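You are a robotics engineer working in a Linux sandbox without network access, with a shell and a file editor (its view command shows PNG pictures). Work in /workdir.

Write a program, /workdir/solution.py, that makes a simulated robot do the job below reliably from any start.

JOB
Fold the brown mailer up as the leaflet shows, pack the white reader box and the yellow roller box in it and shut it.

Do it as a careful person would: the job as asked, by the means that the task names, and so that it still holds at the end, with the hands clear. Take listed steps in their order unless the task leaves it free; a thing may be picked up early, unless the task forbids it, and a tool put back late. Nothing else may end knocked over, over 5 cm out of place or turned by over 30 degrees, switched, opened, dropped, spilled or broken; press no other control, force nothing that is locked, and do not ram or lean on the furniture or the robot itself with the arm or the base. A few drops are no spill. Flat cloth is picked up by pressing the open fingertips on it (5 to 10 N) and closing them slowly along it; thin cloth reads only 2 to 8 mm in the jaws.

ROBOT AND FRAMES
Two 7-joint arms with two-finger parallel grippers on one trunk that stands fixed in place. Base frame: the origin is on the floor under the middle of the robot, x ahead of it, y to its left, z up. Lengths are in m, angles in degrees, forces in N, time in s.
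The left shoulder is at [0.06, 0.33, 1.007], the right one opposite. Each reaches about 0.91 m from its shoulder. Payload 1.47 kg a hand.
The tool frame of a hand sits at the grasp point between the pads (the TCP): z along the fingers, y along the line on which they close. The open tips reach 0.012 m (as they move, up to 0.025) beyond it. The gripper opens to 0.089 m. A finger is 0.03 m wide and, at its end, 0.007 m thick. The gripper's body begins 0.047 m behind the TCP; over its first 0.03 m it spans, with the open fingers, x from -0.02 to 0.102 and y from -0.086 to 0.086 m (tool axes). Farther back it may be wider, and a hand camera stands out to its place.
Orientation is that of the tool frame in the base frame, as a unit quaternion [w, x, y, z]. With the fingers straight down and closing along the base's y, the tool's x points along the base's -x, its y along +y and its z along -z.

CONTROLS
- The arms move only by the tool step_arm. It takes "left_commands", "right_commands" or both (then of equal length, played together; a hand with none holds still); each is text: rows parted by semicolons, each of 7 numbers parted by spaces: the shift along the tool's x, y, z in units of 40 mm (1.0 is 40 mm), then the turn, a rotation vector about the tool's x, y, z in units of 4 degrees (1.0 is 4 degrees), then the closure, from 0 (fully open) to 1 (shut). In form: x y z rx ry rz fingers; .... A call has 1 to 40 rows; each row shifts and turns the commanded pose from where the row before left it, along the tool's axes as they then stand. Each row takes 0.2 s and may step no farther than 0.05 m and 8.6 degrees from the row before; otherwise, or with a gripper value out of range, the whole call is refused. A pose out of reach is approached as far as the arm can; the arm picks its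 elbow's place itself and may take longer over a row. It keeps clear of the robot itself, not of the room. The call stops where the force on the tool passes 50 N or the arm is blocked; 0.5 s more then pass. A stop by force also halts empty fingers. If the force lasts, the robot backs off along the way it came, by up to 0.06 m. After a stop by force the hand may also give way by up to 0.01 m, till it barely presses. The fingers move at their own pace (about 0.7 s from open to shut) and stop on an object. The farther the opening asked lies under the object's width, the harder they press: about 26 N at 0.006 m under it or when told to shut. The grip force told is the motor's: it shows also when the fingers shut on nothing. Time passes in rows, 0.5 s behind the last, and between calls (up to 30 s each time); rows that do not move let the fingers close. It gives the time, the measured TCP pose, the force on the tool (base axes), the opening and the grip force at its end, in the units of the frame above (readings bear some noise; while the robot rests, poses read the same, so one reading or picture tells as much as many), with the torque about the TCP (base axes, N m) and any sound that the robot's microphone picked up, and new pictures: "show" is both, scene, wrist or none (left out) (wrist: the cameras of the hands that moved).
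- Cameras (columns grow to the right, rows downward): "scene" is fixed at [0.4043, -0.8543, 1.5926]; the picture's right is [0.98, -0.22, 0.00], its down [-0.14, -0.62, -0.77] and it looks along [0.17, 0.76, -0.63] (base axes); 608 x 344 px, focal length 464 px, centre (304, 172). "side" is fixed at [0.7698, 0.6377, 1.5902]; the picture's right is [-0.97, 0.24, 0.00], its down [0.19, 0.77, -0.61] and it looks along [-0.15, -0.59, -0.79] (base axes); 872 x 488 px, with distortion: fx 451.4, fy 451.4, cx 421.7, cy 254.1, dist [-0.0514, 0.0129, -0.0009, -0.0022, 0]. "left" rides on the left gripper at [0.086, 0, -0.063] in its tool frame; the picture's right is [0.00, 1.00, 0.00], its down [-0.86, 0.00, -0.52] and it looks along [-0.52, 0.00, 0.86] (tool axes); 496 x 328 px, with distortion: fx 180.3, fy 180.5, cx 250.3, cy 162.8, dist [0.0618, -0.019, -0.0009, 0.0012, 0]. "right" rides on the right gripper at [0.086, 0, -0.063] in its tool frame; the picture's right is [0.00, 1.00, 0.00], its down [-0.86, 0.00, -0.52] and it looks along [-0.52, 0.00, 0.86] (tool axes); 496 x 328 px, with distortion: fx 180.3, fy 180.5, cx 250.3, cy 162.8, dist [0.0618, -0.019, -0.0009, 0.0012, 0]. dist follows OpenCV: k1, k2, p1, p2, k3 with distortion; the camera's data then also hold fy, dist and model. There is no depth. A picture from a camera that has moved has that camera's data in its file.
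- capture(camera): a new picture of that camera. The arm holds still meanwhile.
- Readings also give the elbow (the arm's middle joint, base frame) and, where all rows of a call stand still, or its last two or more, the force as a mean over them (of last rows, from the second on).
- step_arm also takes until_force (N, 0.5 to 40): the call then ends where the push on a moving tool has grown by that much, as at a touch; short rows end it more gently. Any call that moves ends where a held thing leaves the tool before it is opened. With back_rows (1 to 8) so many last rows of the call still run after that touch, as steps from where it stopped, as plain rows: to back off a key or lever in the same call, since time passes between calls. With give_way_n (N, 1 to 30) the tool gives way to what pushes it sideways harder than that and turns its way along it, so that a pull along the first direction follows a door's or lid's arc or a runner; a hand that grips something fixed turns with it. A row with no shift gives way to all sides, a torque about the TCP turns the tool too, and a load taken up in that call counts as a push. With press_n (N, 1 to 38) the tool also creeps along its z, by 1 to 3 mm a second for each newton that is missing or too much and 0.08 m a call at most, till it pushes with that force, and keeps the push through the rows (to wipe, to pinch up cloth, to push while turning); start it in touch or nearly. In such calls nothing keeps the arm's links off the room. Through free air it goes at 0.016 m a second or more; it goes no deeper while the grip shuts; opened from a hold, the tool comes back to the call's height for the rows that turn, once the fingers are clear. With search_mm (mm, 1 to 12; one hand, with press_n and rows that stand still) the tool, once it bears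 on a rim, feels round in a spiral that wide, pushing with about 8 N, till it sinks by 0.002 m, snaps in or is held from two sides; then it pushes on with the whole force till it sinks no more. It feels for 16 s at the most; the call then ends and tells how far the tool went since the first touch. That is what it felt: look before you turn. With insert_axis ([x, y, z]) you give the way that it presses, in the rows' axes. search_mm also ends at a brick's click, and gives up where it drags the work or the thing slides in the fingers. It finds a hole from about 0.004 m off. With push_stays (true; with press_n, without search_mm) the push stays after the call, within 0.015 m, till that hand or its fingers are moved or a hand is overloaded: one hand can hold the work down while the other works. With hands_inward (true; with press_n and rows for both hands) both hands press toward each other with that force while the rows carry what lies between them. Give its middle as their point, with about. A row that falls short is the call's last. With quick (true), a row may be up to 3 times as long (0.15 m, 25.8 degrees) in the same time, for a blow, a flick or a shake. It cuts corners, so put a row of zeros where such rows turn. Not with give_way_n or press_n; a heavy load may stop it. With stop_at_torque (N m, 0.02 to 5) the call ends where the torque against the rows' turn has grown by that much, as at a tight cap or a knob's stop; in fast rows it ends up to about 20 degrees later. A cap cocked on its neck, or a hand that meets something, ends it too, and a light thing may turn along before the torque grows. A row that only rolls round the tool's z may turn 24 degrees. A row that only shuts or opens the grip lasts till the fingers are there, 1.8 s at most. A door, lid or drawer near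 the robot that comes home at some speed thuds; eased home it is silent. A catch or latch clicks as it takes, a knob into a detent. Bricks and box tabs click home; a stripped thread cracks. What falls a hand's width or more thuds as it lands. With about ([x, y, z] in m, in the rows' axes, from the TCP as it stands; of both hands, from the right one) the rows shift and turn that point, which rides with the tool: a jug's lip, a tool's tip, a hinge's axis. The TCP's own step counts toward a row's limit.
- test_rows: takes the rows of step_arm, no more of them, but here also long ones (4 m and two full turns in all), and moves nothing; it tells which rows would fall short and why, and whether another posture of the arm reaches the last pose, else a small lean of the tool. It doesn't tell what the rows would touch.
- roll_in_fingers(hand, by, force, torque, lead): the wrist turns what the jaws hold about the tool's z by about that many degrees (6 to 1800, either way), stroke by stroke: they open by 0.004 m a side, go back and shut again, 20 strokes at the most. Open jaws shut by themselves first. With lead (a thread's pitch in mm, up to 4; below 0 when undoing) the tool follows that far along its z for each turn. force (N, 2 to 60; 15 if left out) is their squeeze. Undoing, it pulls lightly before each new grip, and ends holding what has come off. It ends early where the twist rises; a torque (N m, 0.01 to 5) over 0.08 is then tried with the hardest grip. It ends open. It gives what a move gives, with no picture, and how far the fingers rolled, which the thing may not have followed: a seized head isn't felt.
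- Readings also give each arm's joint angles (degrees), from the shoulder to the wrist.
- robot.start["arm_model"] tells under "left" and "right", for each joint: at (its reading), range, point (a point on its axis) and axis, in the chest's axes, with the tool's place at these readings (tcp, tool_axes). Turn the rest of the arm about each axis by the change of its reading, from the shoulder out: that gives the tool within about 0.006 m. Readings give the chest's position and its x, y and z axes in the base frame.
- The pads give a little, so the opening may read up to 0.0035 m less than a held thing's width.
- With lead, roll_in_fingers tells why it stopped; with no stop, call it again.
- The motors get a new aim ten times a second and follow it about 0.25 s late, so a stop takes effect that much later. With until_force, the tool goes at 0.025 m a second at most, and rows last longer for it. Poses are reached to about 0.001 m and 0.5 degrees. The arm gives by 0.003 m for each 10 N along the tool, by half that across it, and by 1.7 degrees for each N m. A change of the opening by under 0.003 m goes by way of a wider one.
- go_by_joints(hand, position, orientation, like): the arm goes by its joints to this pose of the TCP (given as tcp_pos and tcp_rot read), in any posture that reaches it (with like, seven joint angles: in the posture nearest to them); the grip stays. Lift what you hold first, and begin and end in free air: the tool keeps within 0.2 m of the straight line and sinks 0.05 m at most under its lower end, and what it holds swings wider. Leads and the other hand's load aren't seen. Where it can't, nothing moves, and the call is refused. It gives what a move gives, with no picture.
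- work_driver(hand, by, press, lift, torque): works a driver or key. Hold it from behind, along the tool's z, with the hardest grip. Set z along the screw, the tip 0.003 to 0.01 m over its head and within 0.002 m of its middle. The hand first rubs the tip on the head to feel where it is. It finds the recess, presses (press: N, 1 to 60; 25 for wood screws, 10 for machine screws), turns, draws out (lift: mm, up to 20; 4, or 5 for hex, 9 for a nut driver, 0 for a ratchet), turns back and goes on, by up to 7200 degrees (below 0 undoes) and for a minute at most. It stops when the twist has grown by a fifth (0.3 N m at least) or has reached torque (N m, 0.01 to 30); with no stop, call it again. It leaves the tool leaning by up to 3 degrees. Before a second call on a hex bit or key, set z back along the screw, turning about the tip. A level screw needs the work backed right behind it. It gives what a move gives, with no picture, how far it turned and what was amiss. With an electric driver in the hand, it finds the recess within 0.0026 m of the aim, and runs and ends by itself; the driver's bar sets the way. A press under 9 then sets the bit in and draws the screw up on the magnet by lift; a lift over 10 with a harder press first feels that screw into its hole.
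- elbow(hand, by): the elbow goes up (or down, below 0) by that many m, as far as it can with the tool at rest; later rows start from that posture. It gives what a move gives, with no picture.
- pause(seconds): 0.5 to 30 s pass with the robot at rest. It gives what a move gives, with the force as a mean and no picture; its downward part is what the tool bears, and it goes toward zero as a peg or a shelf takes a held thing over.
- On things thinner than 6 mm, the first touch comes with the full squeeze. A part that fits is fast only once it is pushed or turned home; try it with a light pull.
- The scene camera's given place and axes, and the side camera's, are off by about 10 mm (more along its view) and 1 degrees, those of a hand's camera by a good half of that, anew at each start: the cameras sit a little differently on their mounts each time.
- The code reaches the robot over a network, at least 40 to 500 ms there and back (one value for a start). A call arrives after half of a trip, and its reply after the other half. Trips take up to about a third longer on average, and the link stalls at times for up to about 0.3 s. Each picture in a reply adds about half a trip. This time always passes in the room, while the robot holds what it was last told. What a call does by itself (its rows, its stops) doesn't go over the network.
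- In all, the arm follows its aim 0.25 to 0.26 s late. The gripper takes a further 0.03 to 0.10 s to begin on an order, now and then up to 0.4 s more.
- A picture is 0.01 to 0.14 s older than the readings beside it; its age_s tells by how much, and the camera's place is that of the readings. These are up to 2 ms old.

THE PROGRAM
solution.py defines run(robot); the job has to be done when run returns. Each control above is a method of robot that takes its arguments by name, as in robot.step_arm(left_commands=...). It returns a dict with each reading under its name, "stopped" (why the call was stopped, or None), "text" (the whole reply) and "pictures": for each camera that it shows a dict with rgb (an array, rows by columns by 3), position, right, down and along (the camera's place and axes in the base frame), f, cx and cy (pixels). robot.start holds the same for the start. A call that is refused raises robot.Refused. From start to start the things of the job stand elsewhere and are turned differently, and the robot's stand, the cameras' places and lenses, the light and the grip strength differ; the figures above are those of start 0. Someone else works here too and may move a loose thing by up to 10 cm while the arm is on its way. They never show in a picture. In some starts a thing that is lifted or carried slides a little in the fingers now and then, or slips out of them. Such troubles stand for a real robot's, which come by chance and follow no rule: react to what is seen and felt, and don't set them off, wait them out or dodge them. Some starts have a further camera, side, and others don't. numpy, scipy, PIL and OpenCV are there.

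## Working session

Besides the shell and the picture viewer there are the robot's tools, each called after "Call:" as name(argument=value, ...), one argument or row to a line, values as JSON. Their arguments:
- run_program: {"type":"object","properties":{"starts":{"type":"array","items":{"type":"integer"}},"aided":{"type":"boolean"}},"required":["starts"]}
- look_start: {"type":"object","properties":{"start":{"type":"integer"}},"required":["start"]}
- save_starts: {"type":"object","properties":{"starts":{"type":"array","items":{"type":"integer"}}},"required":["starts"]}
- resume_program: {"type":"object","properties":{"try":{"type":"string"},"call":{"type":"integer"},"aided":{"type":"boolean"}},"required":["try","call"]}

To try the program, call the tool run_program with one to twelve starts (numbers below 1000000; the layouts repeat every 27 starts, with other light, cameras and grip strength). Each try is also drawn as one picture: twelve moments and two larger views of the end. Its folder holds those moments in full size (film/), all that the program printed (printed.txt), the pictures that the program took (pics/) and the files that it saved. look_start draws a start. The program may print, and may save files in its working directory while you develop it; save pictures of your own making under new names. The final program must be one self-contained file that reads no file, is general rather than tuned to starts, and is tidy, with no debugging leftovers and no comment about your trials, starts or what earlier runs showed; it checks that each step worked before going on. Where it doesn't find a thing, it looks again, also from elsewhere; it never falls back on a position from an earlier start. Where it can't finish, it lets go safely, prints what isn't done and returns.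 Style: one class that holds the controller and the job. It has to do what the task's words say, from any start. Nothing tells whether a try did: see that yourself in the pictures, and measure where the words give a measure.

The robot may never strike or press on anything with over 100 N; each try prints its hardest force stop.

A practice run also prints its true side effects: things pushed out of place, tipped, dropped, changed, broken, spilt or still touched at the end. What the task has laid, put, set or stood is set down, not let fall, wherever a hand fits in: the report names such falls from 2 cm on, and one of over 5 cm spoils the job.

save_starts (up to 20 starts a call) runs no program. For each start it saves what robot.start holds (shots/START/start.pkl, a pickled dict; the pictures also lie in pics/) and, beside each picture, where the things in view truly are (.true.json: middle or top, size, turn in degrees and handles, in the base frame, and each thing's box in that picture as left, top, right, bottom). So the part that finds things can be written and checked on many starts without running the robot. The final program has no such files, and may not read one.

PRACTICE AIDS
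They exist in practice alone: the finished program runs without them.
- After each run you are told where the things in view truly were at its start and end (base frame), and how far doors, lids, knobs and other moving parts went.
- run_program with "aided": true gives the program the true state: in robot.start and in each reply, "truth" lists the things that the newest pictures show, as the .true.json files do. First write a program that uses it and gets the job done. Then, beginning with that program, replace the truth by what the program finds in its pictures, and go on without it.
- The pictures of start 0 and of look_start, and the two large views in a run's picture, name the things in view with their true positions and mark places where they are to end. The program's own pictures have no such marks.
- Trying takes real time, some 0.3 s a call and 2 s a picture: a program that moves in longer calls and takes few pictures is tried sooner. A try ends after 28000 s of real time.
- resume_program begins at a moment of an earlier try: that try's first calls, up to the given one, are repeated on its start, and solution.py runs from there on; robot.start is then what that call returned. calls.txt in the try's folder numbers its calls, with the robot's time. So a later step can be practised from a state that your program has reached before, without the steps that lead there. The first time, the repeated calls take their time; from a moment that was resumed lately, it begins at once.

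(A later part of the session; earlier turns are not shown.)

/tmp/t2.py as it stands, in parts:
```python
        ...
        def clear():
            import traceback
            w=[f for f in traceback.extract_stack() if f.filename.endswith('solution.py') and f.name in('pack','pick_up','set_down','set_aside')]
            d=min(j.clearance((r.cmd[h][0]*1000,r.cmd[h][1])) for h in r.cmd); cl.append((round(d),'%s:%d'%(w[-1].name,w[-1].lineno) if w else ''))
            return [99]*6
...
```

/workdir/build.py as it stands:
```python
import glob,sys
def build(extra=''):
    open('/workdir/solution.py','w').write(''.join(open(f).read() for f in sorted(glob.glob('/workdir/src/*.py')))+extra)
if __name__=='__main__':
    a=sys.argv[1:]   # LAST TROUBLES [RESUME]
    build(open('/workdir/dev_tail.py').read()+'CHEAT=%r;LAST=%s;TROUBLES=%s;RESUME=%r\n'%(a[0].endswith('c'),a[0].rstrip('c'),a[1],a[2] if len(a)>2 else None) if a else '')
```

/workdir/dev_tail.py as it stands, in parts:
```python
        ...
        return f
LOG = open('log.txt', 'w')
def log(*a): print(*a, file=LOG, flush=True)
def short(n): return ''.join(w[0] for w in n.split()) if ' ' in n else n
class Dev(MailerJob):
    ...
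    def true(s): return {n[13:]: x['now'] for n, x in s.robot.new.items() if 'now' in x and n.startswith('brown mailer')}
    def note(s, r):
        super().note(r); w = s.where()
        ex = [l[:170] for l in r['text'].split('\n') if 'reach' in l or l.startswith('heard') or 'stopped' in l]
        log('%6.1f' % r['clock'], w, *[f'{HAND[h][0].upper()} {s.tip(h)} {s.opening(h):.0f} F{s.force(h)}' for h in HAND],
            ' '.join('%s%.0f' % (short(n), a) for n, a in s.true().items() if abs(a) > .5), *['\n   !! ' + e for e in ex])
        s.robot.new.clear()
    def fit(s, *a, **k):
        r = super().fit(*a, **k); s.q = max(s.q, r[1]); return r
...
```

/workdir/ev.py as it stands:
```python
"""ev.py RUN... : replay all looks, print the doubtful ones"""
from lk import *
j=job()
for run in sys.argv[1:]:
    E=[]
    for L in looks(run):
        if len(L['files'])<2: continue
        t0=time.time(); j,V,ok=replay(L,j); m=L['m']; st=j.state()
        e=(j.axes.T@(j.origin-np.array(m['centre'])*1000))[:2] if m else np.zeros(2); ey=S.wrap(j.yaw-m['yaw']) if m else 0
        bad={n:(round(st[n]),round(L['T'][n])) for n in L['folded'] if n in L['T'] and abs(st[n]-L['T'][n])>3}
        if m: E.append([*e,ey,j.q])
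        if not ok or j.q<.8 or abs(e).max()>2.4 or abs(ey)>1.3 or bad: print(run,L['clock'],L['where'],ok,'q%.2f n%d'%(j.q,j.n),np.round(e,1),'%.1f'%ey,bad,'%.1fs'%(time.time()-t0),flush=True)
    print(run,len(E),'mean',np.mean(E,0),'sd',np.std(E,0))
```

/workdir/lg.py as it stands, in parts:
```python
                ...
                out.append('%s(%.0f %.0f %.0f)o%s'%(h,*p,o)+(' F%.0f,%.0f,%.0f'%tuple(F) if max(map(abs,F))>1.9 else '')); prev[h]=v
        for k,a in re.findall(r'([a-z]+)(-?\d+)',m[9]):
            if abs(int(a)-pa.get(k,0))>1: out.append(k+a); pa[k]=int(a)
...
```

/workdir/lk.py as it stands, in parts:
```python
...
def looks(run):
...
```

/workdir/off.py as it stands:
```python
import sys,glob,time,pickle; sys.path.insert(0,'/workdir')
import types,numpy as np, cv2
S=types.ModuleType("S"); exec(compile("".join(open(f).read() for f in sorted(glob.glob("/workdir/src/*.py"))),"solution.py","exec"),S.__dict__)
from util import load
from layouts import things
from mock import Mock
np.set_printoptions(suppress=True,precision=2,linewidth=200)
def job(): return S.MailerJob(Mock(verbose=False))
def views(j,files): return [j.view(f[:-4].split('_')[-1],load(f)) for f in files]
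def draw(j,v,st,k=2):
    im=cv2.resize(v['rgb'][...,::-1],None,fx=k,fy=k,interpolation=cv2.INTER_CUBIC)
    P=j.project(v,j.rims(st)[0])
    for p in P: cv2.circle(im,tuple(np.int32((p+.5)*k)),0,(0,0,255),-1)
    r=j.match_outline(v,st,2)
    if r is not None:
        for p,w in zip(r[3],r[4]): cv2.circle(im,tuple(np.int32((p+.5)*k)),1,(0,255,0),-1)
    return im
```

Call:
run_program(
  starts=[0,1,3,6,7,8],
  aided=true,
)

```text
start 0: the program ran to its end; ended at 100 s after 48 calls; force stops 0; side effects: none; picture: runs/048_start0/film.png
truly, at the start (base frame, m): brown mailer middle [0.553, 0.097, 0.742], turned -75.0 degrees; white reader box middle [0.653, -0.307, 0.749], turned 39.0 degrees; brown mailer inside top [0.557, 0.098, 0.743], turned -75.0 degrees; yellow roller box middle [0.806, 0.377, 0.749], turned -85.0 degrees; brown mailer left inner wall middle [0.503, 0.287, 0.742], turned to -0.0 degrees (shut 90.0, open 0.0); brown mailer left wall top middle [0.511, 0.255, 0.742], turned to -0.0 degrees (shut 90.0, open 0.0); brown mailer left outer wall middle [0.52, 0.222, 0.742], turned to 0.0 degrees (shut 90.0, open 0.0); brown mailer left front ear middle [0.439, 0.192, 0.742], turned to -0.0 degrees (shut 90.0, open 0.0); red keypad box middle [0.518, 0.384, 0.749], turned -108.0 degrees; brown mailer left back ear middle [0.605, 0.235, 0.742], turned to -0.0 degrees (shut 90.0, open 0.0); brown mailer front wall middle [0.469, 0.075, 0.742], turned to -0.0 degrees (shut 90.0, open 0.0); spare printer module middle [0.634, 0.415, 0.756], turned -105.0 degrees; brown mailer left lid wing middle [0.692, 0.247, 0.742], turned to -0.0 degrees (shut 90.0, open 0.0); brown mailer back wall middle [0.637, 0.12, 0.742],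 turned to 0.0 degrees (shut 90.0, open 0.0); brown mailer lid middle [0.72, 0.141, 0.742], turned to -0.0 degrees (shut 90.0, open 0.0); brown mailer right front ear middle [0.5, -0.04, 0.742], turned to -0.0 degrees (shut 90.0, open 0.0)
truly, at the end (base frame, m): brown mailer middle [0.553, 0.097, 0.742], turned -75.0 degrees; white reader box middle [0.653, -0.307, 0.749], turned 39.0 degrees; brown mailer inside top [0.557, 0.098, 0.743], turned -75.0 degrees; yellow roller box middle [0.806, 0.377, 0.749], turned -85.0 degrees; brown mailer left inner wall middle [0.503, 0.287, 0.742], turned to -0.0 degrees (shut 90.0, open 0.0); brown mailer left wall top middle [0.511, 0.255, 0.742], turned to -0.0 degrees (shut 90.0, open 0.0); brown mailer right front ear middle [0.5, -0.04, 0.742], turned to -0.0 degrees (shut 90.0, open 0.0); red keypad box middle [0.518, 0.384, 0.749], turned -108.0 degrees; brown mailer left outer wall middle [0.52, 0.222, 0.742], turned to 0.0 degrees (shut 90.0, open 0.0); brown mailer right inner wall middle [0.603, -0.092, 0.742], turned to -0.0 degrees (shut 90.0, open 0.0); brown mailer right wall top middle [0.594, -0.06, 0.742], turned to -0.0 degrees (shut 90.0, open 0.0); brown mailer right outer wall middle [0.586, -0.027, 0.742], turned to 0.0 degrees (shut 90.0, open 0.0); green display box middle [0.471, -0.212, 0.749], turned -115.0 degrees; brown mailer left back ear middle [0.605, 0.235, 0.742], turned to -0.0 degrees (shut 90.0, open 0.0); blue battery middle [0.655, -0.137, 0.749], turned -87.0 degrees; brown mailer left front ear middle [0.439, 0.192, 0.742], turned to -0.0 degrees (shut 90.0, open 0.0)
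truly, parts that move: brown mailer left inner wall turns from 90 (shut) to 0 (open) degrees: -0 at the start, -0 to -0 on the way, -0 at the end; brown mailer left wall top turns from 90 (shut) to 0 (open) degrees: -0 at the start, -0 to -0 on the way, -0 at the end; brown mailer left outer wall turns from 90 (shut) to 0 (open) degrees: 0 at the start, 0 to 0 on the way, 0 at the end; brown mailer left front ear turns from 90 (shut) to 0 (open) degrees: -0 at the start, -0 to -0 on the way, -0 at the end; brown mailer left back ear turns from 90 (shut) to 0 (open) degrees: -0 at the start, -0 to -0 on the way, -0 at the end; brown mailer front wall turns from 90 (shut) to 0 (open) degrees: -0 at the start, -0 to -0 on the way, -0 at the end; brown mailer left lid wing turns from 90 (shut) to 0 (open) degrees: -0 at the start, -0 to -0 on the way, -0 at the end; brown mailer back wall turns from 90 (shut) to 0 (open) degrees: 0 at the start, 0 to 0 on the way, 0 at the end
Trying to place the blank: the right arm found no way: it found no way there; nothing moved
Trying to place the blank: the right arm found no way: it found no way there; nothing moved
Trying to place the blank: the right arm found no way: it found no way there; nothing moved
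Not done: place the blank, fold up the front wall, start the back crease, fold up the back wall, fold in the right ears, fold in the left ears, raise the left side flap, raise the right side flap, stand the walls upright, roll in the right wall, roll in the left wall, pack the white reader box, pack the yellow roller box, fold the tuck flap, fold the right wing, fold the left wing, shut the lid

start 1: the program ran to its end; ended at 814 s after 423 calls; force stops 0; side effects: none; picture: runs/048_start1/film.png
truly, at the start (base frame, m): brown mailer middle [0.382, -0.059, 0.741], turned -111.0 degrees; white reader box middle [0.61, -0.215, 0.752], turned 88.0 degrees; brown mailer inside top [0.385, -0.061, 0.743], turned -111.0 degrees; yellow roller box middle [0.493, 0.211, 0.749], turned 64.0 degrees; spare printer module middle [0.341, 0.176, 0.756], turned -90.0 degrees; brown mailer left inner wall middle [0.453, 0.123, 0.741], turned to -0.0 degrees (shut 90.0, open 0.0); brown mailer left wall top middle [0.441, 0.092, 0.741], turned to -0.0 degrees (shut 90.0, open 0.0); brown mailer left outer wall middle [0.429, 0.061, 0.741], turned to -0.0 degrees (shut 90.0, open 0.0); red keypad box middle [0.33, 0.313, 0.749], turned -130.0 degrees; brown mailer left front ear middle [0.346, 0.084, 0.741], turned to -0.0 degrees (shut 90.0, open 0.0); brown mailer left back ear middle [0.505, 0.021, 0.741], turned to 0.0 degrees (shut 90.0, open 0.0); green display box middle [0.365, -0.389, 0.749], turned -90.0 degrees; brown mailer left lid wing middle [0.583, -0.02, 0.741], turned to 0.0 degrees (shut 90.0, open 0.0); brown mailer front wall middle [0.301, -0.027, 0.741], turned to 0.0 degrees (shut 90.0, open 0.0); brown mailer back wall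 middle [0.463, -0.091, 0.741], turned to -0.0 degrees (shut 90.0, open 0.0); brown mailer lid middle [0.542, -0.122, 0.741], turned to -0.0 degrees (shut 90.0, open 0.0)
truly, at the end (base frame, m): brown mailer middle [0.395, -0.06, 0.741], turned -94.0 degrees; white reader box middle [0.398, -0.086, 0.752], turned -5.0 degrees; brown mailer inside top [0.399, -0.06, 0.743], turned -94.0 degrees; yellow roller box middle [0.402, -0.035, 0.752], turned -3.0 degrees; brown mailer right wall top middle [0.389, -0.155, 0.803], turned to 85.6 degrees (shut 90.0, open 0.0); brown mailer left wall top middle [0.402, 0.035, 0.803], turned to 82.4 degrees (shut 90.0, open 0.0); spare printer module middle [0.329, 0.177, 0.756], turned -96.0 degrees; brown mailer right outer wall middle [0.389, -0.158, 0.772], turned to 89.6 degrees (shut 90.0, open 0.0); brown mailer right lid wing middle [0.39, -0.147, 0.778], turned to 89.0 degrees (shut 90.0, open 0.0); brown mailer right front ear middle [0.355, -0.152, 0.773], turned to 89.5 degrees (shut 90.0, open 0.0); brown mailer left front ear middle [0.368, 0.038, 0.773], turned to 89.5 degrees (shut 90.0, open 0.0); brown mailer right inner wall middle [0.389, -0.151, 0.773], turned to 93.7 degrees (shut 90.0, open 0.0); brown mailer left outer wall middle [0.402, 0.039, 0.772], turned to 89.6 degrees (shut 90.0, open 0.0); brown mailer left lid wing middle [0.402, 0.027, 0.778], turned to 89.0 degrees (shut 90.0, open 0.0); brown mailer left inner wall middle [0.402, 0.032, 0.773], turned to 96.8 degrees (shut 90.0, open 0.0); brown mailer right back ear middle [0.42, -0.157, 0.77], turned to 89.5 degrees (shut 90.0, open 0.0)
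truly, parts that move: brown mailer left inner wall turns from 90 (shut) to 0 (open) degrees: -0 at the start, -0 to 108.9 on the way, 96.8 at the end; brown mailer left wall top turns from 90 (shut) to 0 (open) degrees: -0 at the start, -0.2 to 98.9 on the way, 82.4 at the end; brown mailer left outer wall turns from 90 (shut) to 0 (open) degrees: -0 at the start, -0.7 to 90.6 on the way, 89.6 at the end; brown mailer left front ear turns from 90 (shut) to 0 (open) degrees: -0 at the start, -24 to 147.5 on the way, 89.5 at the end; brown mailer left back ear turns from 90 (shut) to 0 (open) degrees: 0 at the start, -4.3 to 148.2 on the way, 89.5 at the end; brown mailer left lid wing turns from 90 (shut) to 0 (open) degrees: 0 at the start, 0 to 156.3 on the way, 89 at the end; brown mailer front wall turns from 90 (shut) to 0 (open) degrees: 0 at the start, 0 to 146.3 on the way, 85.3 at the end; brown mailer back wall turns from 90 (shut) to 0 (open) degrees: -0 at the start, -0.1 to 139.2 on the way, 91.2 at the end
Trying to stand the walls upright: the back wall stands at only 69 degrees
Trying to shut the lid: the lid stands at only 83 degrees
Trying to shut the lid: the lid stands at only 82 degrees
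Trying to shut the lid: the lid stands at only 84 degrees
quit at 812.6

start 3: the program ran to its end; ended at 625 s after 315 calls; force stops 0; side effects: none; picture: runs/048_start3/film.png
truly, at the start (base frame, m): brown mailer middle [0.461, -0.008, 0.741], turned -109.0 degrees; white reader box middle [0.656, -0.273, 0.749], turned 163.0 degrees; brown mailer inside top [0.465, -0.009, 0.743], turned -109.0 degrees; yellow roller box middle [0.631, 0.191, 0.749], turned 133.0 degrees; green display box middle [0.559, -0.332, 0.749], turned -79.0 degrees; blue battery middle [0.526, -0.248, 0.749], turned -93.0 degrees; brown mailer left front ear middle [0.42, 0.134, 0.741], turned to -0.0 degrees (shut 90.0, open 0.0); brown mailer left wall top middle [0.515, 0.146, 0.741], turned to 0.0 degrees (shut 90.0, open 0.0); brown mailer left inner wall middle [0.526, 0.177, 0.741], turned to 0.0 degrees (shut 90.0, open 0.0); brown mailer left outer wall middle [0.504, 0.114, 0.741], turned to -0.0 degrees (shut 90.0, open 0.0); brown mailer right lid wing middle [0.588, -0.169, 0.741], turned to 0.0 degrees (shut 90.0, open 0.0); brown mailer right back ear middle [0.502, -0.149, 0.741], turned to 0.0 degrees (shut 90.0, open 0.0); red keypad box middle [0.452, 0.357, 0.749], turned -69.0 degrees; brown mailer front wall middle [0.379, 0.021, 0.741], turned to 0.0 degrees (shut 90.0, open 0.0); brown mailer right inner wall middle [0.396, -0.193, 0.741], turned to 0.0 degrees (shut 90.0, open 0.0); spare printer module middle [0.553, 0.352, 0.756], turned -99.0 degrees
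truly, at the end (base frame, m): brown mailer middle [0.447, 0.01, 0.741], turned -94.0 degrees; white reader box middle [0.447, -0.018, 0.752], turned 175.0 degrees; brown mailer inside top [0.451, 0.01, 0.743], turned -94.0 degrees; yellow roller box middle [0.448, 0.038, 0.752], turned 175.0 degrees; brown mailer right wall top middle [0.44, -0.085, 0.803], turned to 83.8 degrees (shut 90.0, open 0.0); brown mailer left wall top middle [0.455, 0.105, 0.803], turned to 82.9 degrees (shut 90.0, open 0.0); brown mailer right outer wall middle [0.44, -0.088, 0.772], turned to 89.6 degrees (shut 90.0, open 0.0); brown mailer right lid wing middle [0.441, -0.077, 0.778], turned to 89.0 degrees (shut 90.0, open 0.0); brown mailer left front ear middle [0.422, 0.108, 0.772], turned to 89.5 degrees (shut 90.0, open 0.0); brown mailer right inner wall middle [0.44, -0.081, 0.773], turned to 95.5 degrees (shut 90.0, open 0.0); brown mailer right front ear middle [0.407, -0.082, 0.772], turned to 89.5 degrees (shut 90.0, open 0.0); brown mailer left outer wall middle [0.455, 0.108, 0.772], turned to 89.6 degrees (shut 90.0, open 0.0); brown mailer left lid wing middle [0.455, 0.097, 0.778], turned to 89.0 degrees (shut 90.0, open 0.0); brown mailer left inner wall middle [0.454, 0.101, 0.773], turned to 96.4 degrees (shut 90.0, open 0.0); brown mailer right back ear middle [0.471, -0.087, 0.77], turned to 89.5 degrees (shut 90.0, open 0.0); brown mailer left back ear middle [0.486, 0.103, 0.77], turned to 89.5 degrees (shut 90.0, open 0.0)
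truly, parts that move: brown mailer left front ear turns from 90 (shut) to 0 (open) degrees: -0 at the start, -13.1 to 147 on the way, 89.5 at the end; brown mailer left wall top turns from 90 (shut) to 0 (open) degrees: 0 at the start, -0.2 to 99.2 on the way, 82.9 at the end; brown mailer left inner wall turns from 90 (shut) to 0 (open) degrees: 0 at the start, -0.1 to 110.2 on the way, 96.4 at the end; brown mailer left outer wall turns from 90 (shut) to 0 (open) degrees: -0 at the start, -0.1 to 90.9 on the way, 89.6 at the end; brown mailer right lid wing turns from 90 (shut) to 0 (open) degrees: 0 at the start, -9.1 to 156.9 on the way, 89 at the end; brown mailer right back ear turns from 90 (shut) to 0 (open) degrees: 0 at the start, -4.8 to 147.2 on the way, 89.5 at the end; brown mailer front wall turns from 90 (shut) to 0 (open) degrees: 0 at the start, 0 to 142.1 on the way, 86.9 at the end; brown mailer right inner wall turns from 90 (shut) to 0 (open) degrees: 0 at the start, 0 to 110 on the way, 95.5 at the end
The mailer is folded, packed and shut.

start 6: the program ran to its end; ended at 604 s after 329 calls; force stops 0; side effects: none; picture: runs/048_start6/film.png
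truly, at the start (base frame, m): brown mailer middle [0.41, 0.093, 0.741], turned -71.0 degrees; white reader box middle [0.678, -0.098, 0.749], turned -18.0 degrees; brown mailer inside top [0.414, 0.094, 0.743], turned -71.0 degrees; yellow roller box middle [0.63, 0.405, 0.749], turned -57.0 degrees; brown mailer left wall top middle [0.358, 0.247, 0.741], turned to 0.0 degrees (shut 90.0, open 0.0); brown mailer left outer wall middle [0.369, 0.215, 0.741], turned to -0.0 degrees (shut 90.0, open 0.0); brown mailer left inner wall middle [0.347, 0.279, 0.741], turned to 0.0 degrees (shut 90.0, open 0.0); brown mailer left back ear middle [0.453, 0.234, 0.741], turned to 0.0 degrees (shut 90.0, open 0.0); brown mailer left front ear middle [0.29, 0.179, 0.741], turned to -0.0 degrees (shut 90.0, open 0.0); red keypad box middle [0.427, 0.408, 0.749], turned -116.0 degrees; brown mailer left lid wing middle [0.539, 0.252, 0.741], turned to 0.0 degrees (shut 90.0, open 0.0); brown mailer back wall middle [0.493, 0.121, 0.741], turned to -0.0 degrees (shut 90.0, open 0.0); brown mailer front wall middle [0.328, 0.065, 0.741], turned to 0.0 degrees (shut 90.0, open 0.0); spare printer module middle [0.53, 0.42, 0.756], turned -56.0 degrees; brown mailer lid middle [0.573, 0.148, 0.741], turned to -0.0 degrees (shut 90.0, open 0.0); green display box middle [0.373, -0.282, 0.749], turned -111.0 degrees
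truly, at the end (base frame, m): brown mailer middle [0.42, 0.036, 0.741], turned -88.0 degrees; white reader box middle [0.421, 0.008, 0.752], turned 2.0 degrees; brown mailer inside top [0.424, 0.036, 0.743], turned -88.0 degrees; yellow roller box middle [0.421, 0.062, 0.752], turned 2.0 degrees; brown mailer right wall top middle [0.424, -0.059, 0.803], turned to 82.5 degrees (shut 90.0, open 0.0); brown mailer left wall top middle [0.416, 0.131, 0.803], turned to 83.2 degrees (shut 90.0, open 0.0); brown mailer right front ear middle [0.392, -0.061, 0.771], turned to 89.5 degrees (shut 90.0, open 0.0); brown mailer right outer wall middle [0.424, -0.063, 0.772], turned to 89.6 degrees (shut 90.0, open 0.0); brown mailer right lid wing middle [0.424, -0.052, 0.778], turned to 89.0 degrees (shut 90.0, open 0.0); brown mailer right inner wall middle [0.424, -0.056, 0.773], turned to 96.8 degrees (shut 90.0, open 0.0); brown mailer left outer wall middle [0.416, 0.134, 0.772], turned to 89.6 degrees (shut 90.0, open 0.0); brown mailer left lid wing middle [0.417, 0.123, 0.778], turned to 89.0 degrees (shut 90.0, open 0.0); brown mailer left front ear middle [0.384, 0.13, 0.771], turned to 89.5 degrees (shut 90.0, open 0.0); brown mailer left inner wall middle [0.416, 0.127, 0.773], turned to 96.1 degrees (shut 90.0, open 0.0); brown mailer right back ear middle [0.455, -0.058, 0.77], turned to 89.5 degrees (shut 90.0, open 0.0); brown mailer left back ear middle [0.447, 0.132, 0.77], turned to 89.5 degrees (shut 90.0, open 0.0)
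truly, parts that move: brown mailer left wall top turns from 90 (shut) to 0 (open) degrees: 0 at the start, -0.2 to 98.4 on the way, 83.2 at the end; brown mailer left outer wall turns from 90 (shut) to 0 (open) degrees: -0 at the start, -0 to 90.5 on the way, 89.6 at the end; brown mailer left inner wall turns from 90 (shut) to 0 (open) degrees: 0 at the start, 0 to 108.7 on the way, 96.1 at the end; brown mailer left back ear turns from 90 (shut) to 0 (open) degrees: 0 at the start, -4.9 to 145.9 on the way, 89.5 at the end; brown mailer left front ear turns from 90 (shut) to 0 (open) degrees: -0 at the start, -14.2 to 147.6 on the way, 89.5 at the end; brown mailer left lid wing turns from 90 (shut) to 0 (open) degrees: 0 at the start, -0.8 to 159.2 on the way, 89 at the end; brown mailer back wall turns from 90 (shut) to 0 (open) degrees: -0 at the start, -0 to 139.7 on the way, 91.2 at the end; brown mailer front wall turns from 90 (shut) to 0 (open) degrees: 0 at the start, 0 to 142.3 on the way, 89 at the end
The mailer is folded, packed and shut.

start 7: the program ran to its end; ended at 329 s after 188 calls; force stops 0; side effects: spares left front ear is still touched; picture: runs/048_start7/film.png
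truly, at the start (base frame, m): brown mailer middle [0.493, -0.002, 0.741], turned -129.0 degrees; white reader box middle [0.644, -0.285, 0.749], turned 55.0 degrees; brown mailer inside top [0.496, -0.005, 0.743], turned -129.0 degrees; yellow roller box middle [0.726, 0.296, 0.749], turned 117.0 degrees; short divider middle [0.46, 0.87, 0.756], turned -90.0 degrees; short divider middle [0.43, 0.87, 0.756], turned -90.0 degrees; divider rack middle [0.445, 0.87, 0.746], turned -90.0 degrees; short divider middle [0.4, 0.87, 0.756], turned -90.0 degrees; cover sheet middle [0.56, 0.57, 0.776], turned 0.0 degrees; green display box middle [0.488, -0.354, 0.749], turned -81.0 degrees; brown mailer right lid wing middle [0.557, -0.197, 0.741], turned to 0.0 degrees (shut 90.0, open 0.0); brown mailer right back ear middle [0.483, -0.15, 0.741], turned to 0.0 degrees (shut 90.0, open 0.0); sheet rest middle [0.56, 0.57, 0.757], turned 0.0 degrees; blue battery middle [0.584, -0.369, 0.749], turned -113.0 degrees; brown mailer right inner wall middle [0.369, -0.154, 0.741], turned to 0.0 degrees (shut 90.0, open 0.0); brown mailer right wall top middle [0.39, -0.128, 0.741], turned to 0.0 degrees (shut 90.0, open 0.0)
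truly, at the end (base frame, m): brown mailer middle [0.356, 0.203, 0.905], turned -179.0 degrees; white reader box middle [0.644, -0.285, 0.749], turned 55.0 degrees; yellow roller box middle [0.726, 0.296, 0.749], turned 117.0 degrees; brown mailer left front ear middle [0.449, 0.204, 0.98], turned to 90.9 degrees (shut 90.0, open 0.0); brown mailer left outer wall middle [0.481, 0.191, 0.916], turned to 32.0 degrees (shut 90.0, open 0.0); brown mailer left wall top middle [0.509, 0.176, 0.926], turned to 1.1 degrees (shut 90.0, open 0.0); brown mailer left back ear middle [0.458, 0.146, 0.883], turned to 78.3 degrees (shut 90.0, open 0.0); brown mailer left inner wall middle [0.537, 0.16, 0.936], turned to 1.2 degrees (shut 90.0, open 0.0); brown mailer front wall middle [0.354, 0.227, 0.984], turned to 40.3 degrees (shut 90.0, open 0.0); brown mailer back wall middle [0.358, 0.144, 0.856], turned to 58.7 degrees (shut 90.0, open 0.0); brown mailer left lid wing middle [0.469, 0.059, 0.858], turned to 0.7 degrees (shut 90.0, open 0.0); brown mailer lid middle [0.36, 0.058, 0.855], turned to -0.3 degrees (shut 90.0, open 0.0); brown mailer right front ear middle [0.253, 0.202, 0.976], turned to 74.1 degrees (shut 90.0, open 0.0); brown mailer right back ear middle [0.256, 0.143, 0.878], turned to 74.0 degrees (shut 90.0, open 0.0); brown mailer right outer wall middle [0.232, 0.187, 0.911], turned to 33.0 degrees (shut 90.0, open 0.0); red keypad box middle [0.394, 0.21, 0.749], turned -92.0 degrees
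truly, parts that move: brown mailer right lid wing turns from 90 (shut) to 0 (open) degrees: 0 at the start, 0 to 0.2 on the way, 0.2 at the end; brown mailer right back ear turns from 90 (shut) to 0 (open) degrees: 0 at the start, -5.2 to 147 on the way, 74 at the end; brown mailer right inner wall turns from 90 (shut) to 0 (open) degrees: 0 at the start, 0 to 7.8 on the way, 1.1 at the end; brown mailer right wall top turns from 90 (shut) to 0 (open) degrees: 0 at the start, 0 to 9.1 on the way, 1.1 at the end; brown mailer right outer wall turns from 90 (shut) to 0 (open) degrees: -0 at the start, -0 to 90.9 on the way, 33 at the end; brown mailer back wall turns from 90 (shut) to 0 (open) degrees: -0 at the start, -0.1 to 140 on the way, 58.7 at the end; brown mailer left front ear turns from 90 (shut) to 0 (open) degrees: -0 at the start, -16.1 to 148 on the way, 90.9 at the end; brown mailer front wall turns from 90 (shut) to 0 (open) degrees: 0 at the start, 0 to 143.4 on the way, 40.3 at the end
Trying to stand the walls upright: the back wall stands at only 70 degrees
Trying to stand the walls upright: the mailer does not look as it should
Trying to stand the walls upright: the mailer does not look as it should
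Not done: stand the walls upright, roll in the right wall, roll in the left wall, pack the white reader box, pack the yellow roller box, fold the tuck flap, fold the right wing, fold the left wing, shut the lid

start 8: the program ran to its end; ended at 651 s after 341 calls; force stops 0; side effects: none; picture: runs/048_start8/film.png
truly, at the start (base frame, m): brown mailer middle [0.346, -0.018, 0.741], turned -106.0 degrees; white reader box middle [0.62, -0.309, 0.749], turned -151.0 degrees; brown mailer inside top [0.349, -0.019, 0.743], turned -106.0 degrees; yellow roller box middle [0.616, 0.249, 0.749], turned 117.0 degrees; spare printer module middle [0.439, 0.268, 0.756], turned -81.0 degrees; brown mailer left inner wall middle [0.4, 0.171, 0.741], turned to 0.0 degrees (shut 90.0, open 0.0); brown mailer left wall top middle [0.39, 0.139, 0.741], turned to 0.0 degrees (shut 90.0, open 0.0); brown mailer left outer wall middle [0.381, 0.106, 0.741], turned to -0.0 degrees (shut 90.0, open 0.0); brown mailer left back ear middle [0.461, 0.074, 0.741], turned to 0.0 degrees (shut 90.0, open 0.0); brown mailer left front ear middle [0.296, 0.121, 0.741], turned to -0.0 degrees (shut 90.0, open 0.0); red keypad box middle [0.305, 0.319, 0.749], turned -91.0 degrees; brown mailer left lid wing middle [0.542, 0.04, 0.741], turned to 0.0 degrees (shut 90.0, open 0.0); brown mailer back wall middle [0.429, -0.042, 0.741], turned to -0.0 degrees (shut 90.0, open 0.0); brown mailer front wall middle [0.262, 0.006, 0.741], turned to 0.0 degrees (shut 90.0, open 0.0); green display box middle [0.356, -0.305, 0.749], turned -52.0 degrees; brown mailer lid middle [0.511, -0.065, 0.741], turned to -0.0 degrees (shut 90.0, open 0.0)
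truly, at the end (base frame, m): brown mailer middle [0.333, -0.012, 0.741], turned -107.0 degrees; white reader box middle [0.332, -0.042, 0.752], turned 165.0 degrees; brown mailer inside top [0.336, -0.013, 0.743], turned -107.0 degrees; yellow roller box middle [0.346, 0.011, 0.752], turned 163.0 degrees; brown mailer right wall top middle [0.305, -0.103, 0.802], turned to 92.0 degrees (shut 90.0, open 0.0); brown mailer left wall top middle [0.36, 0.079, 0.802], turned to 91.0 degrees (shut 90.0, open 0.0); brown mailer right lid wing middle [0.307, -0.096, 0.779], turned to 89.0 degrees (shut 90.0, open 0.0); brown mailer right outer wall middle [0.304, -0.106, 0.772], turned to 89.6 degrees (shut 90.0, open 0.0); brown mailer right back ear middle [0.334, -0.112, 0.77], turned to 89.5 degrees (shut 90.0, open 0.0); brown mailer left front ear middle [0.33, 0.088, 0.771], turned to 89.5 degrees (shut 90.0, open 0.0); brown mailer right inner wall middle [0.306, -0.1, 0.772], turned to 87.3 degrees (shut 90.0, open 0.0); brown mailer left lid wing middle [0.358, 0.071, 0.779], turned to 89.0 degrees (shut 90.0, open 0.0); brown mailer right front ear middle [0.274, -0.094, 0.771], turned to 89.5 degrees (shut 90.0, open 0.0); brown mailer left outer wall middle [0.361, 0.082, 0.772], turned to 89.5 degrees (shut 90.0, open 0.0); brown mailer left inner wall middle [0.359, 0.075, 0.772], turned to 88.3 degrees (shut 90.0, open 0.0); green display box middle [0.356, -0.305, 0.749], turned -52.0 degrees
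truly, parts that move: brown mailer left inner wall turns from 90 (shut) to 0 (open) degrees: 0 at the start, -0.1 to 108.7 on the way, 88.3 at the end; brown mailer left wall top turns from 90 (shut) to 0 (open) degrees: 0 at the start, -0.2 to 98.9 on the way, 91 at the end; brown mailer left outer wall turns from 90 (shut) to 0 (open) degrees: -0 at the start, -0 to 91.4 on the way, 89.5 at the end; brown mailer left back ear turns from 90 (shut) to 0 (open) degrees: 0 at the start, -4.7 to 146.5 on the way, 89.5 at the end; brown mailer left front ear turns from 90 (shut) to 0 (open) degrees: -0 at the start, -18.4 to 150.2 on the way, 89.5 at the end; brown mailer left lid wing turns from 90 (shut) to 0 (open) degrees: 0 at the start, 0 to 154.7 on the way, 89 at the end; brown mailer back wall turns from 90 (shut) to 0 (open) degrees: -0 at the start, -0 to 139.7 on the way, 91.3 at the end; brown mailer front wall turns from 90 (shut) to 0 (open) degrees: 0 at the start, 0 to 144.3 on the way, 89.1 at the end
Trying to shut the lid: the lid stands at only 28 degrees
The mailer is folded, packed and shut.
```

```bash
cd /workdir
echo "--- 0"; python lg.py 048_start0 0 60 all | cut -c1-200 | tail -8; echo "--- 7"; grep "STAGE 8" runs/048_start7/log.txt; python lg.py 048_start7 255 335 all | cut -c1-200 | head -50
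```

```text
--- 0
44 survey:654 L(-170 20 300)o0
47 survey:651 R(170 120 300)o0 L(-170 120 300)o0
50 survey:651 R(129 60 251)o0 L(-130 60 250)o0
54 survey:651 R(110 60 190)o0 L(-110 60 190)o0
 BOX white reader box {'middle': ([ 654., -308., 749.]), 'yaw': np.float64(41.0), 'size': (56, 40, 18)} [0.653, -0.307, 0.749] 39.0 
 BOX yellow roller box {'middle': ([642., 416., 749.]), 'yaw': np.float64(54.0), 'size': (78, 30, 18)} [0.806, 0.377, 0.749] -85.0 
 ROUTE 395.0 [551.8 97.1 -75.3] [500. 80. -82.] 14 
== TROUBLE RuntimeError('the right arm found no way: it found no way there; nothing moved') 
--- 7
== STAGE 8 stand the walls upright 263.3
255 raise_sid:1072 R(218 -11 20)o0
258 raise_sid:1074 R(200 -10 63)o0 L(-48 -61 19)o3 F-2,-0,3 riw7 rwt8 row33
261 raise_sid:1076 R(101 -10 106)o0 rfe92 row91 rbe92
263 raise_sid:1076 R(249 -10 150)o0 riw1 rfe74 rwt1 row42
 LOOK raise_side:1080 q0.95 err [-0.8 0.6] -0.0 at 487 -21 -90.0 tilt 0 rfe77/74 *row44/42 lfe78/75 
== STAGE 8 stand the walls upright 263.3 
266 square_wa:1095 R(200 -30 210)o0 L(-48 -62 19)o3 F2,0,3 rbe74
268 square_wa:1095
270 square_wa:1097 R(99 6 111)o27 L(-48 -56 20)o3 F-3,-1,5 fw91 lfe86 low34 rfe86 row35
271 square_wa:1099 L(-48 -56 20)o3 F2,1,8
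 LOOK square_walls:1101 q0.91 err [-0.3 -0.2] -0.2 at 487 -22 -90.2 tilt 0 bw63/61 rfe77/85 lfe78/85 low41/34 
274 square_wa:1102 R(93 3 32)o3 F4,-8,9 L(-48 -56 20)o3 F-1,-2,12 rbe91 rfe91 bw66
278 square_wa:1106 R(93 6 13)o3 F3,-2,29 L(-48 -55 19)o3 F1,4,11 lfe88 bw81
280 square_wa:1109 R(93 6 5)o3 F5,-6,38 row31 lbe83 bw89
281 square_wa:1111 R(95 -0 6)o3 F-2,5,2 L(-48 -57 19)o3 F-1,-1,10 row28 lfe86
282 square_wa:1112
282 square_wa:1112 R(97 -3 7)o3 F-4,3,-1
283 square_wa:1112
286 release:861 R(98 -4 10)o3 L(-50 -58 103)o31 lbe81
287 release:864 L(-199 -31 210)o31
293 hold_ears:1123
296 hold_ears:1124 L(-98 1 112)o27
 LOOK hold_ears:1125 q0.86 err [-1.3 1. ] 0.6 at 483 -24 -90.4 tilt 1 lfe78/85 
298 hold_ears:1126 R(96 0 10)o3 L(-91 0 9)o10 lbe90 lfe90
300 hold_ears:1128 L(-90 2 5)o4 F-0,-0,20 lfe95 lbe95 low29
306 hold_ears:1129 L(-90 2 5)o4 F-1,-1,23
308 leave_ear:1087 R(105 -8 105)o22 lbe93 rfe84 rbe74 row32
310 square_wa:1117 R(200 -27 212)o22 bw68
 LOOK square_walls:1119 q0.93 err [-0.1 0.6] -0.5 at 480 -26 -92.5 tilt 0 *bw70/68 rfe80/84 
== TROUBLE RuntimeError('the back wall stands at only 70 degrees') 
311 release:864 R(201 -20 211)o22 L(-91 2 5)o4 F0,-1,21
314 release:861 L(-96 -16 85)o3 lfe92 low31 lbe79 fw45 bw59 rfe74
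315 release:864 L(-197 -40 209)o3 fw40
316 square_wa:1095 R(201 -21 210)o22 lfe94
322 hold_fron:880 L(-198 -39 210)o3 lfe91
 LOOK hold_front_wall:881 q0.13 err [222.3 132.6] 86.5 at 480 -26 -92.5 tilt 59 fw91/40 bw70/59 rfe80/74 rbe80/74 lbe93/78 low28/32 
== TROUBLE RuntimeError('the mailer does not look as it should') 
323 release:864
324 release:864
325 square_wa:1095
326 hold_fron:880
 LOOK hold_front_wall:881 q0.13 err [223.2 133.6] 86.5 at 480 -26 -92.5 tilt 60 fw91/40 bw70/59 rfe80/74 rbe80/74 lbe93/78 low28/32 
== TROUBLE RuntimeError('the mailer does not look as it should') 
328 release:864
329 release:864 R(201 -21 211)o22
```

```bash
cd /workdir; for r in 047_start25 047_start13 047_start2 048_start1 048_start3 048_start6 048_start7 048_start8; do echo $r; grep -A3 -E "hold_ears:11(12|26) " runs/$r/log.txt | grep -E "hold_ears|leave" | sed -E 's/R \[[^]]*\] [0-9]+ F\[[^]]*\]//; s/ +/ /g' | awk '{s=""; for(i=1;i<=NF;i++) if ($i !~ /^(r|lwt|liw|lid|llw|tf)/) s=s" "$i; print s}' | cut -c1-150; done; tail -3 runs/048_start7/calls.txt
```

```text
047_start25
 324.8 hold_ears:1112 L [-92.5 1. 8.6] 10 F[-0.3 0.5 0.3] lbe90 lfe91 fw90 bw88 low28
 326.8 hold_ears:1114 L [-91.1 2. 5.4] 10 F[-0.8 0.4 18.6] lfe92 lbe91 low22 fw90
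 328.5 hold_ears:1115 L [-91.2 1.9 5.6] 4 F[-3.3 -1.3 21. ] lfe95 lbe95 low28 fw91
 330.9 leave_ears:1073 L [-91. 2. 5.5] 4 F[-1.1 -0.6 21.1] lfe95 lbe94 low28 fw91 bw88
047_start13
 325.4 hold_ears:1112 L [-91.4 1.3 8.8] 9 F[-0.8 -0.1 2.7] lbe87 lfe87 fw91 low29
 327.4 hold_ears:1114 L [-91. 1.4 5.4] 10 F[-0.5 -1.4 21.3] lfe88 lbe87 low5
 329.1 hold_ears:1115 L [-91. 1.5 5.7] 3 F[-1.4 -0.9 20.7] lfe91 lbe91 low15
 332.2 leave_ears:1073 L [-89.9 1.5 5.4] 3 F[-0.2 -0.6 21.5] lfe91 lbe91 low15 fw91
047_start2
 269.1 hold_ears:1112 L [-91.3 0.4 8.3] 9 F[0. 0. 1.6] lbe89 lfe89 fw90 bw87 low31
 270.9 hold_ears:1114 L [-90.7 1.5 5.5] 9 F[-1.7 0.5 20. ] lfe90 lbe90 low20 fw90
 272.3 hold_ears:1115 L [-91.1 1.4 5.5] 4 F[-1.8 -0.7 21.5] lfe93 lbe93 low27 fw90
 275.2 leave_ears:1073 L [-90.4 1.2 5. ] 4 F[-1.7 -2.2 21.3] lfe93 lbe93 low27 fw91 bw87
048_start1
 377.6 hold_ears:1126 L [-92. 1.5 9.1] 10 F[-0. -1.1 2.2] lbe86 lfe86 fw90 low26 bw67
 380.1 hold_ears:1128 L [-90.4 1.9 5.3] 3 F[-0.5 0.7 20.6] lfe90 low9 lbe91 fw90 bw67
 386.4 hold_ears:1129 L [-90.3 1.9 5.2] 3 F[-1.5 -1. 22.6] lfe91 low10 lbe91 fw90 bw67
 389.0 leave_ears:1087 L [-89.3 1.9 5. ] 3 F[ 0.4 -0.5 22.6] lfe90 low10 lbe90 fw90
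 440.6 hold_ears:1126 L [-92.1 1.3 9. ] 10 F[ 0.6 -0. 0.3] lbe88 bw89 lfe88 fw90 low14
 442.6 hold_ears:1128 L [-89.6 2.2 4.8] 8 F[-2.1 -0.9 20.8] lfe92 lbe93 low11 fw90
 444.1 hold_ears:1129 L [-89.9 2.1 5.3] 4 F[-2. -3.3 23.4] lfe93 lbe93 low13
 446.6 leave_ears:1087 L [-88.2 1.9 5. ] 4 F[ 0.3 -1.6 21.3] lfe93 lbe92 low13 fw90 bw89
048_start3
 321.4 hold_ears:1126 L [-90.5 0.9 9.7] 10 F[-0.9 0.2 0.1] lbe89 fw90 lfe89 low36
 323.9 hold_ears:1128 L [-90.3 1.9 4.6] 10 F[-0.6 -0. 17.8] lfe93 lbe93 low22
 325.7 hold_ears:1129 L [-90.1 1.8 5.2] 4 F[-1.3 -0.7 20.5] lfe93 lbe93 low25
 328.3 leave_ears:1087 L [-89.2 1.6 5.1] 4 F[-1.5 -2.2 23.2] lfe93 lbe93 low25 fw89 bw90
048_start6
 324.6 hold_ears:1126 L [-91. 1. 7.8] 9 F[ 1.4 -0.4 1.9] lbe90 lfe90 fw90 bw86 low31
 326.4 hold_ears:1128 L [-90.8 1.3 5.1] 8 F[-0.9 2.8 19.4] lfe91 lbe91 low16 fw90
 327.8 hold_ears:1129 L [-90.9 1.3 5.5] 4 F[-2.6 0.6 20.1] lfe93 lbe93 low25 fw90
 330.2 leave_ears:1087 L [-90.1 1.3 5.1] 4 F[-2.1 0.7 21.6] lfe93 lbe92 low26 fw90 bw87
048_start7
 297.9 hold_ears:1126 L [-90.9 0.5 9.1] 10 F[ 0.2 0.2 -0.1] lbe90 fw90 lfe90 low34
 299.8 hold_ears:1128 L [-89.6 1.7 5.2] 4 F[-0.2 -0.1 19.7] lfe95 lbe95 low29 fw90 bw88
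 305.8 hold_ears:1129 L [-89.6 1.8 5.1] 4 F[-0.8 -1.3 22.7] lfe95 lbe95 low29 fw90 bw88
 308.0 leave_ears:1087 L [-88.7 1.6 5. ] 4 F[ 0.9 -0.1 20.5] lfe94 low29 lbe93 fw90
048_start8
 307.3 hold_ears:1126 L [-90.3 1.3 8.1] 9 F[ 1. -0.6 2.2] lbe90 lfe90 fw90 low32
 309.4 hold_ears:1128 L [-90.1 1.5 5.7] 9 F[-1.3 1.6 19.7] lfe89 lbe89 low15 fw90
 310.9 hold_ears:1129 L [-90.2 1.3 5.9] 4 F[-0.4 0.4 21.2] lfe93 lbe93 low25 fw91
 313.4 leave_ears:1087 L [-89.8 1.3 5.5] 4 F[-0.5 1.1 20.5] lfe93 lbe92 low26 fw91
186 326.3 s capture
187 328.2 s step_arm
188 329.0 s step_arm
```

```bash
cd /workdir; grep "STAGE 8" runs/048_start1/log.txt; python lg.py 048_start1 345 378 all | cut -c1-200 | head -24; echo; python lg.py 048_start1 395 430 all | cut -c1-200 | head -24;  grep -E " 26[2-6]\.| 29[6-9]\.| 30[0-9]\." runs/048_start7/calls.txt | tr '\n' ';'
```

```text
== STAGE 8 stand the walls upright 337.5
346 square_wa:1099 L(-50 -55 18)o3 F-1,1,9
 LOOK square_walls:1101 q0.87 err [-0.4 0.3] 0.4 at 426 -48 -88.6 tilt 0 rfe78/86 lfe78/85 low41/37 
350 square_wa:1102 R(94 3 32)o3 F8,-7,8 rbe88 rfe91 bw66
353 square_wa:1106 R(93 4 31)o4 F7,-8,37 rbe90 lfe87
356 square_wa:1109 L(-50 -55 18)o3 F1,4,8
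358 square_wa:1109
359 square_wa:1111 R(98 -2 31)o3 F-3,3,-1 L(-50 -57 18)o3 F1,-1,13 rfe88 rbe88
360 square_wa:1112 R(98 -4 32)o3 F-2,3,-4 L(-49 -57 18)o3 F-1,-1,9
361 square_wa:1112 R(98 -3 33)o3 F-2,2,-4
362 square_wa:1112
364 release:861 R(99 -4 37)o3 L(-52 -58 99)o31
367 release:864 L(-202 -25 210)o31
372 hold_ears:1123 L(-200 -25 209)o31
374 hold_ears:1124 L(-99 1 110)o27
 LOOK hold_ears:1125 q0.79 err [-3.8 1.4] 0.2 at 423 -48 -87.8 tilt 1 rwt3/1 riw4/1 lfe78/86 low39/37 
378 hold_ears:1126 R(99 -2 36)o3 L(-92 2 9)o10 F-0,-1,2 lbe86 low26

397 release:861 L(-97 -15 85)o31 lfe75 lbe79 low16 fw75
399 release:864 L(-203 -28 211)o31 rfe78
401 square_wa:1095 R(199 -32 210)o22
406 hold_fron:880 L(-200 -27 210)o31
 LOOK hold_front_wall:881 q0.74 err [-0.8 0.1] -0.2 at 419 -50 -89.2 tilt 0 lfe93/75 lbe93/79 lwt-4/1 liw-3/1 
411 hold_fron:883 R(202 -32 210)o22 L(-49 -62 19)o3 F-0,1,2
414 square_wa:1097 R(100 8 108)o27 L(-49 -56 21)o3 fw90 low9 rfe86 bw63
416 square_wa:1099 L(-49 -56 20)o3 F-2,-1,12
 LOOK square_walls:1101 q0.83 err [-0.6 0.7] -0.1 at 420 -49 -89.1 tilt 0 rfe80/86 lfe93/75 lbe93/79 low21/8 lwt-4/1 
419 square_wa:1102 R(93 7 31)o3 F2,0,-0 rbe93 rfe93
422 square_wa:1106 R(93 5 5)o4 F7,-9,38 row34 fw92 low2 bw91
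423 square_wa:1111 R(98 -1 6)o3 F-2,5,0 L(-48 -58 19)o3 F-2,-2,10 rbe90 rfe90 row25 low8
424 square_wa:1112
425 square_wa:1112 R(99 -2 8)o3 F-2,4,1
428 release:861 R(99 -3 10)o3 L(-52 -59 106)o31 fw90
429 release:864 L(-200 -26 208)o31 bw89
145 263.3 s step_arm;146 263.5 s capture;147 263.7 s capture;148 265.6 s step_arm;167 297.9 s step_arm;168 299.8 s step_arm;169 305.8 s step_arm;170 308.0 s step_arm;171 309.7 s step_arm;172 309.8 s capture;
```

```bash
cd /workdir; python - <<'EOF'
s=open('dev_tail.py').read()
s=s.replace("""            ' '.join('%s%.0f' % (short(n), a) for n, a in s.true().items() if abs(a) > .5),""","""            'G%.0f,%.0f' % (r['right_grip_force'], r['left_grip_force']), ' '.join('%s%.0f' % (short(n), a) for n, a in s.true().items() if abs(a) > .5),""")
s=s.replace("        s.robot.new.clear()\n    def fit","        s.robot.new.clear(); print(r['clock'], w, r['text'], file=RAW, flush=True)\n    def fit").replace("LOG = open('log.txt', 'w')","LOG = open('log.txt', 'w'); RAW = open('raw.txt', 'w')")
open('dev_tail.py','w').write(s)
s=open('lg.py').read()
s=s.replace("""        for k,a in re.findall""","""        g=re.match(r'G(-?\\d+),(-?\\d+)',m[9])
        if g and max(abs(int(g[1])-pa.get('G1',0)),abs(int(g[2])-pa.get('G2',0)))>2: out.append(g[0]); pa['G1'],pa['G2']=int(g[1]),int(g[2])
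        for k,a in re.findall""")
open('lg.py','w').write(s)
EOF
python build.py 8 0 /workdir/runs/048_start7/stage8.pkl
```

```text
(no output)
```

Call:
resume_program(
  try="048_start7",
  call=147,
  aided=true,
)

```text
start 7: the program ran to its end; ended at 304 s after 25 calls; force stops 0; side effects: spares is still touched; spares left front ear is still touched; spares left back ear is still touched; spares left side is still touched; picture: runs/049_start7/film.png
truly, at the start (base frame, m): brown mailer middle [0.493, -0.002, 0.741], turned -129.0 degrees; white reader box middle [0.644, -0.285, 0.749], turned 55.0 degrees; brown mailer inside top [0.496, -0.005, 0.743], turned -129.0 degrees; yellow roller box middle [0.726, 0.296, 0.749], turned 117.0 degrees; short divider middle [0.46, 0.87, 0.756], turned -90.0 degrees; short divider middle [0.43, 0.87, 0.756], turned -90.0 degrees; divider rack middle [0.445, 0.87, 0.746], turned -90.0 degrees; short divider middle [0.4, 0.87, 0.756], turned -90.0 degrees; cover sheet middle [0.56, 0.57, 0.776], turned 0.0 degrees; green display box middle [0.488, -0.354, 0.749], turned -81.0 degrees; brown mailer right lid wing middle [0.557, -0.197, 0.741], turned to 0.0 degrees (shut 90.0, open 0.0); brown mailer right back ear middle [0.483, -0.15, 0.741], turned to 0.0 degrees (shut 90.0, open 0.0); sheet rest middle [0.56, 0.57, 0.757], turned 0.0 degrees; blue battery middle [0.584, -0.369, 0.749], turned -113.0 degrees; brown mailer right inner wall middle [0.369, -0.154, 0.741], turned to 0.0 degrees (shut 90.0, open 0.0); brown mailer right wall top middle [0.39, -0.128, 0.741], turned to 0.0 degrees (shut 90.0, open 0.0)
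truly, at the end (base frame, m): brown mailer middle [0.479, -0.026, 0.742], turned -92.0 degrees; white reader box middle [0.644, -0.285, 0.749], turned 55.0 degrees; brown mailer inside top [0.483, -0.026, 0.743], turned -92.0 degrees; yellow roller box middle [0.726, 0.296, 0.749], turned 117.0 degrees; brown mailer left front ear middle [0.45, 0.069, 0.77], turned to 92.5 degrees (shut 90.0, open 0.0); brown mailer left back ear middle [0.516, 0.067, 0.773], turned to 92.3 degrees (shut 90.0, open 0.0); brown mailer left outer wall middle [0.482, 0.101, 0.752], turned to 21.0 degrees (shut 90.0, open 0.0); brown mailer left wall top middle [0.483, 0.133, 0.764], turned to 1.2 degrees (shut 90.0, open 0.0); brown mailer left inner wall middle [0.484, 0.164, 0.777], turned to 1.2 degrees (shut 90.0, open 0.0); brown mailer front wall middle [0.423, -0.024, 0.772], turned to 90.7 degrees (shut 90.0, open 0.0); brown mailer back wall middle [0.538, -0.027, 0.772], turned to 84.6 degrees (shut 90.0, open 0.0); brown mailer left lid wing middle [0.549, 0.083, 0.857], turned to 0.8 degrees (shut 90.0, open 0.0); brown mailer lid middle [0.546, -0.027, 0.857], turned to 0.0 degrees (shut 90.0, open 0.0); red keypad box middle [0.394, 0.21, 0.749], turned -92.0 degrees; brown mailer right lid wing middle [0.543, -0.136, 0.859], turned to 0.2 degrees (shut 90.0, open 0.0); brown mailer right inner wall middle [0.474, -0.206, 0.795], turned to 1.1 degrees (shut 90.0, open 0.0)
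truly, parts that move: brown mailer right lid wing turns from 90 (shut) to 0 (open) degrees: 0 at the start, 0 to 0.2 on the way, 0.2 at the end; brown mailer right back ear turns from 90 (shut) to 0 (open) degrees: 0 at the start, -5.2 to 147 on the way, 75.7 at the end; brown mailer right inner wall turns from 90 (shut) to 0 (open) degrees: 0 at the start, 0 to 7.8 on the way, 1.1 at the end; brown mailer right wall top turns from 90 (shut) to 0 (open) degrees: 0 at the start, 0 to 9.1 on the way, 1.1 at the end; brown mailer right outer wall turns from 90 (shut) to 0 (open) degrees: -0 at the start, -0 to 90.9 on the way, 29.7 at the end; brown mailer back wall turns from 90 (shut) to 0 (open) degrees: -0 at the start, -0.1 to 140 on the way, 84.6 at the end; brown mailer left front ear turns from 90 (shut) to 0 (open) degrees: -0 at the start, -16.1 to 148 on the way, 92.5 at the end; brown mailer front wall turns from 90 (shut) to 0 (open) degrees: 0 at the start, 0 to 143.4 on the way, 90.7 at the end
quit at 303.9
```

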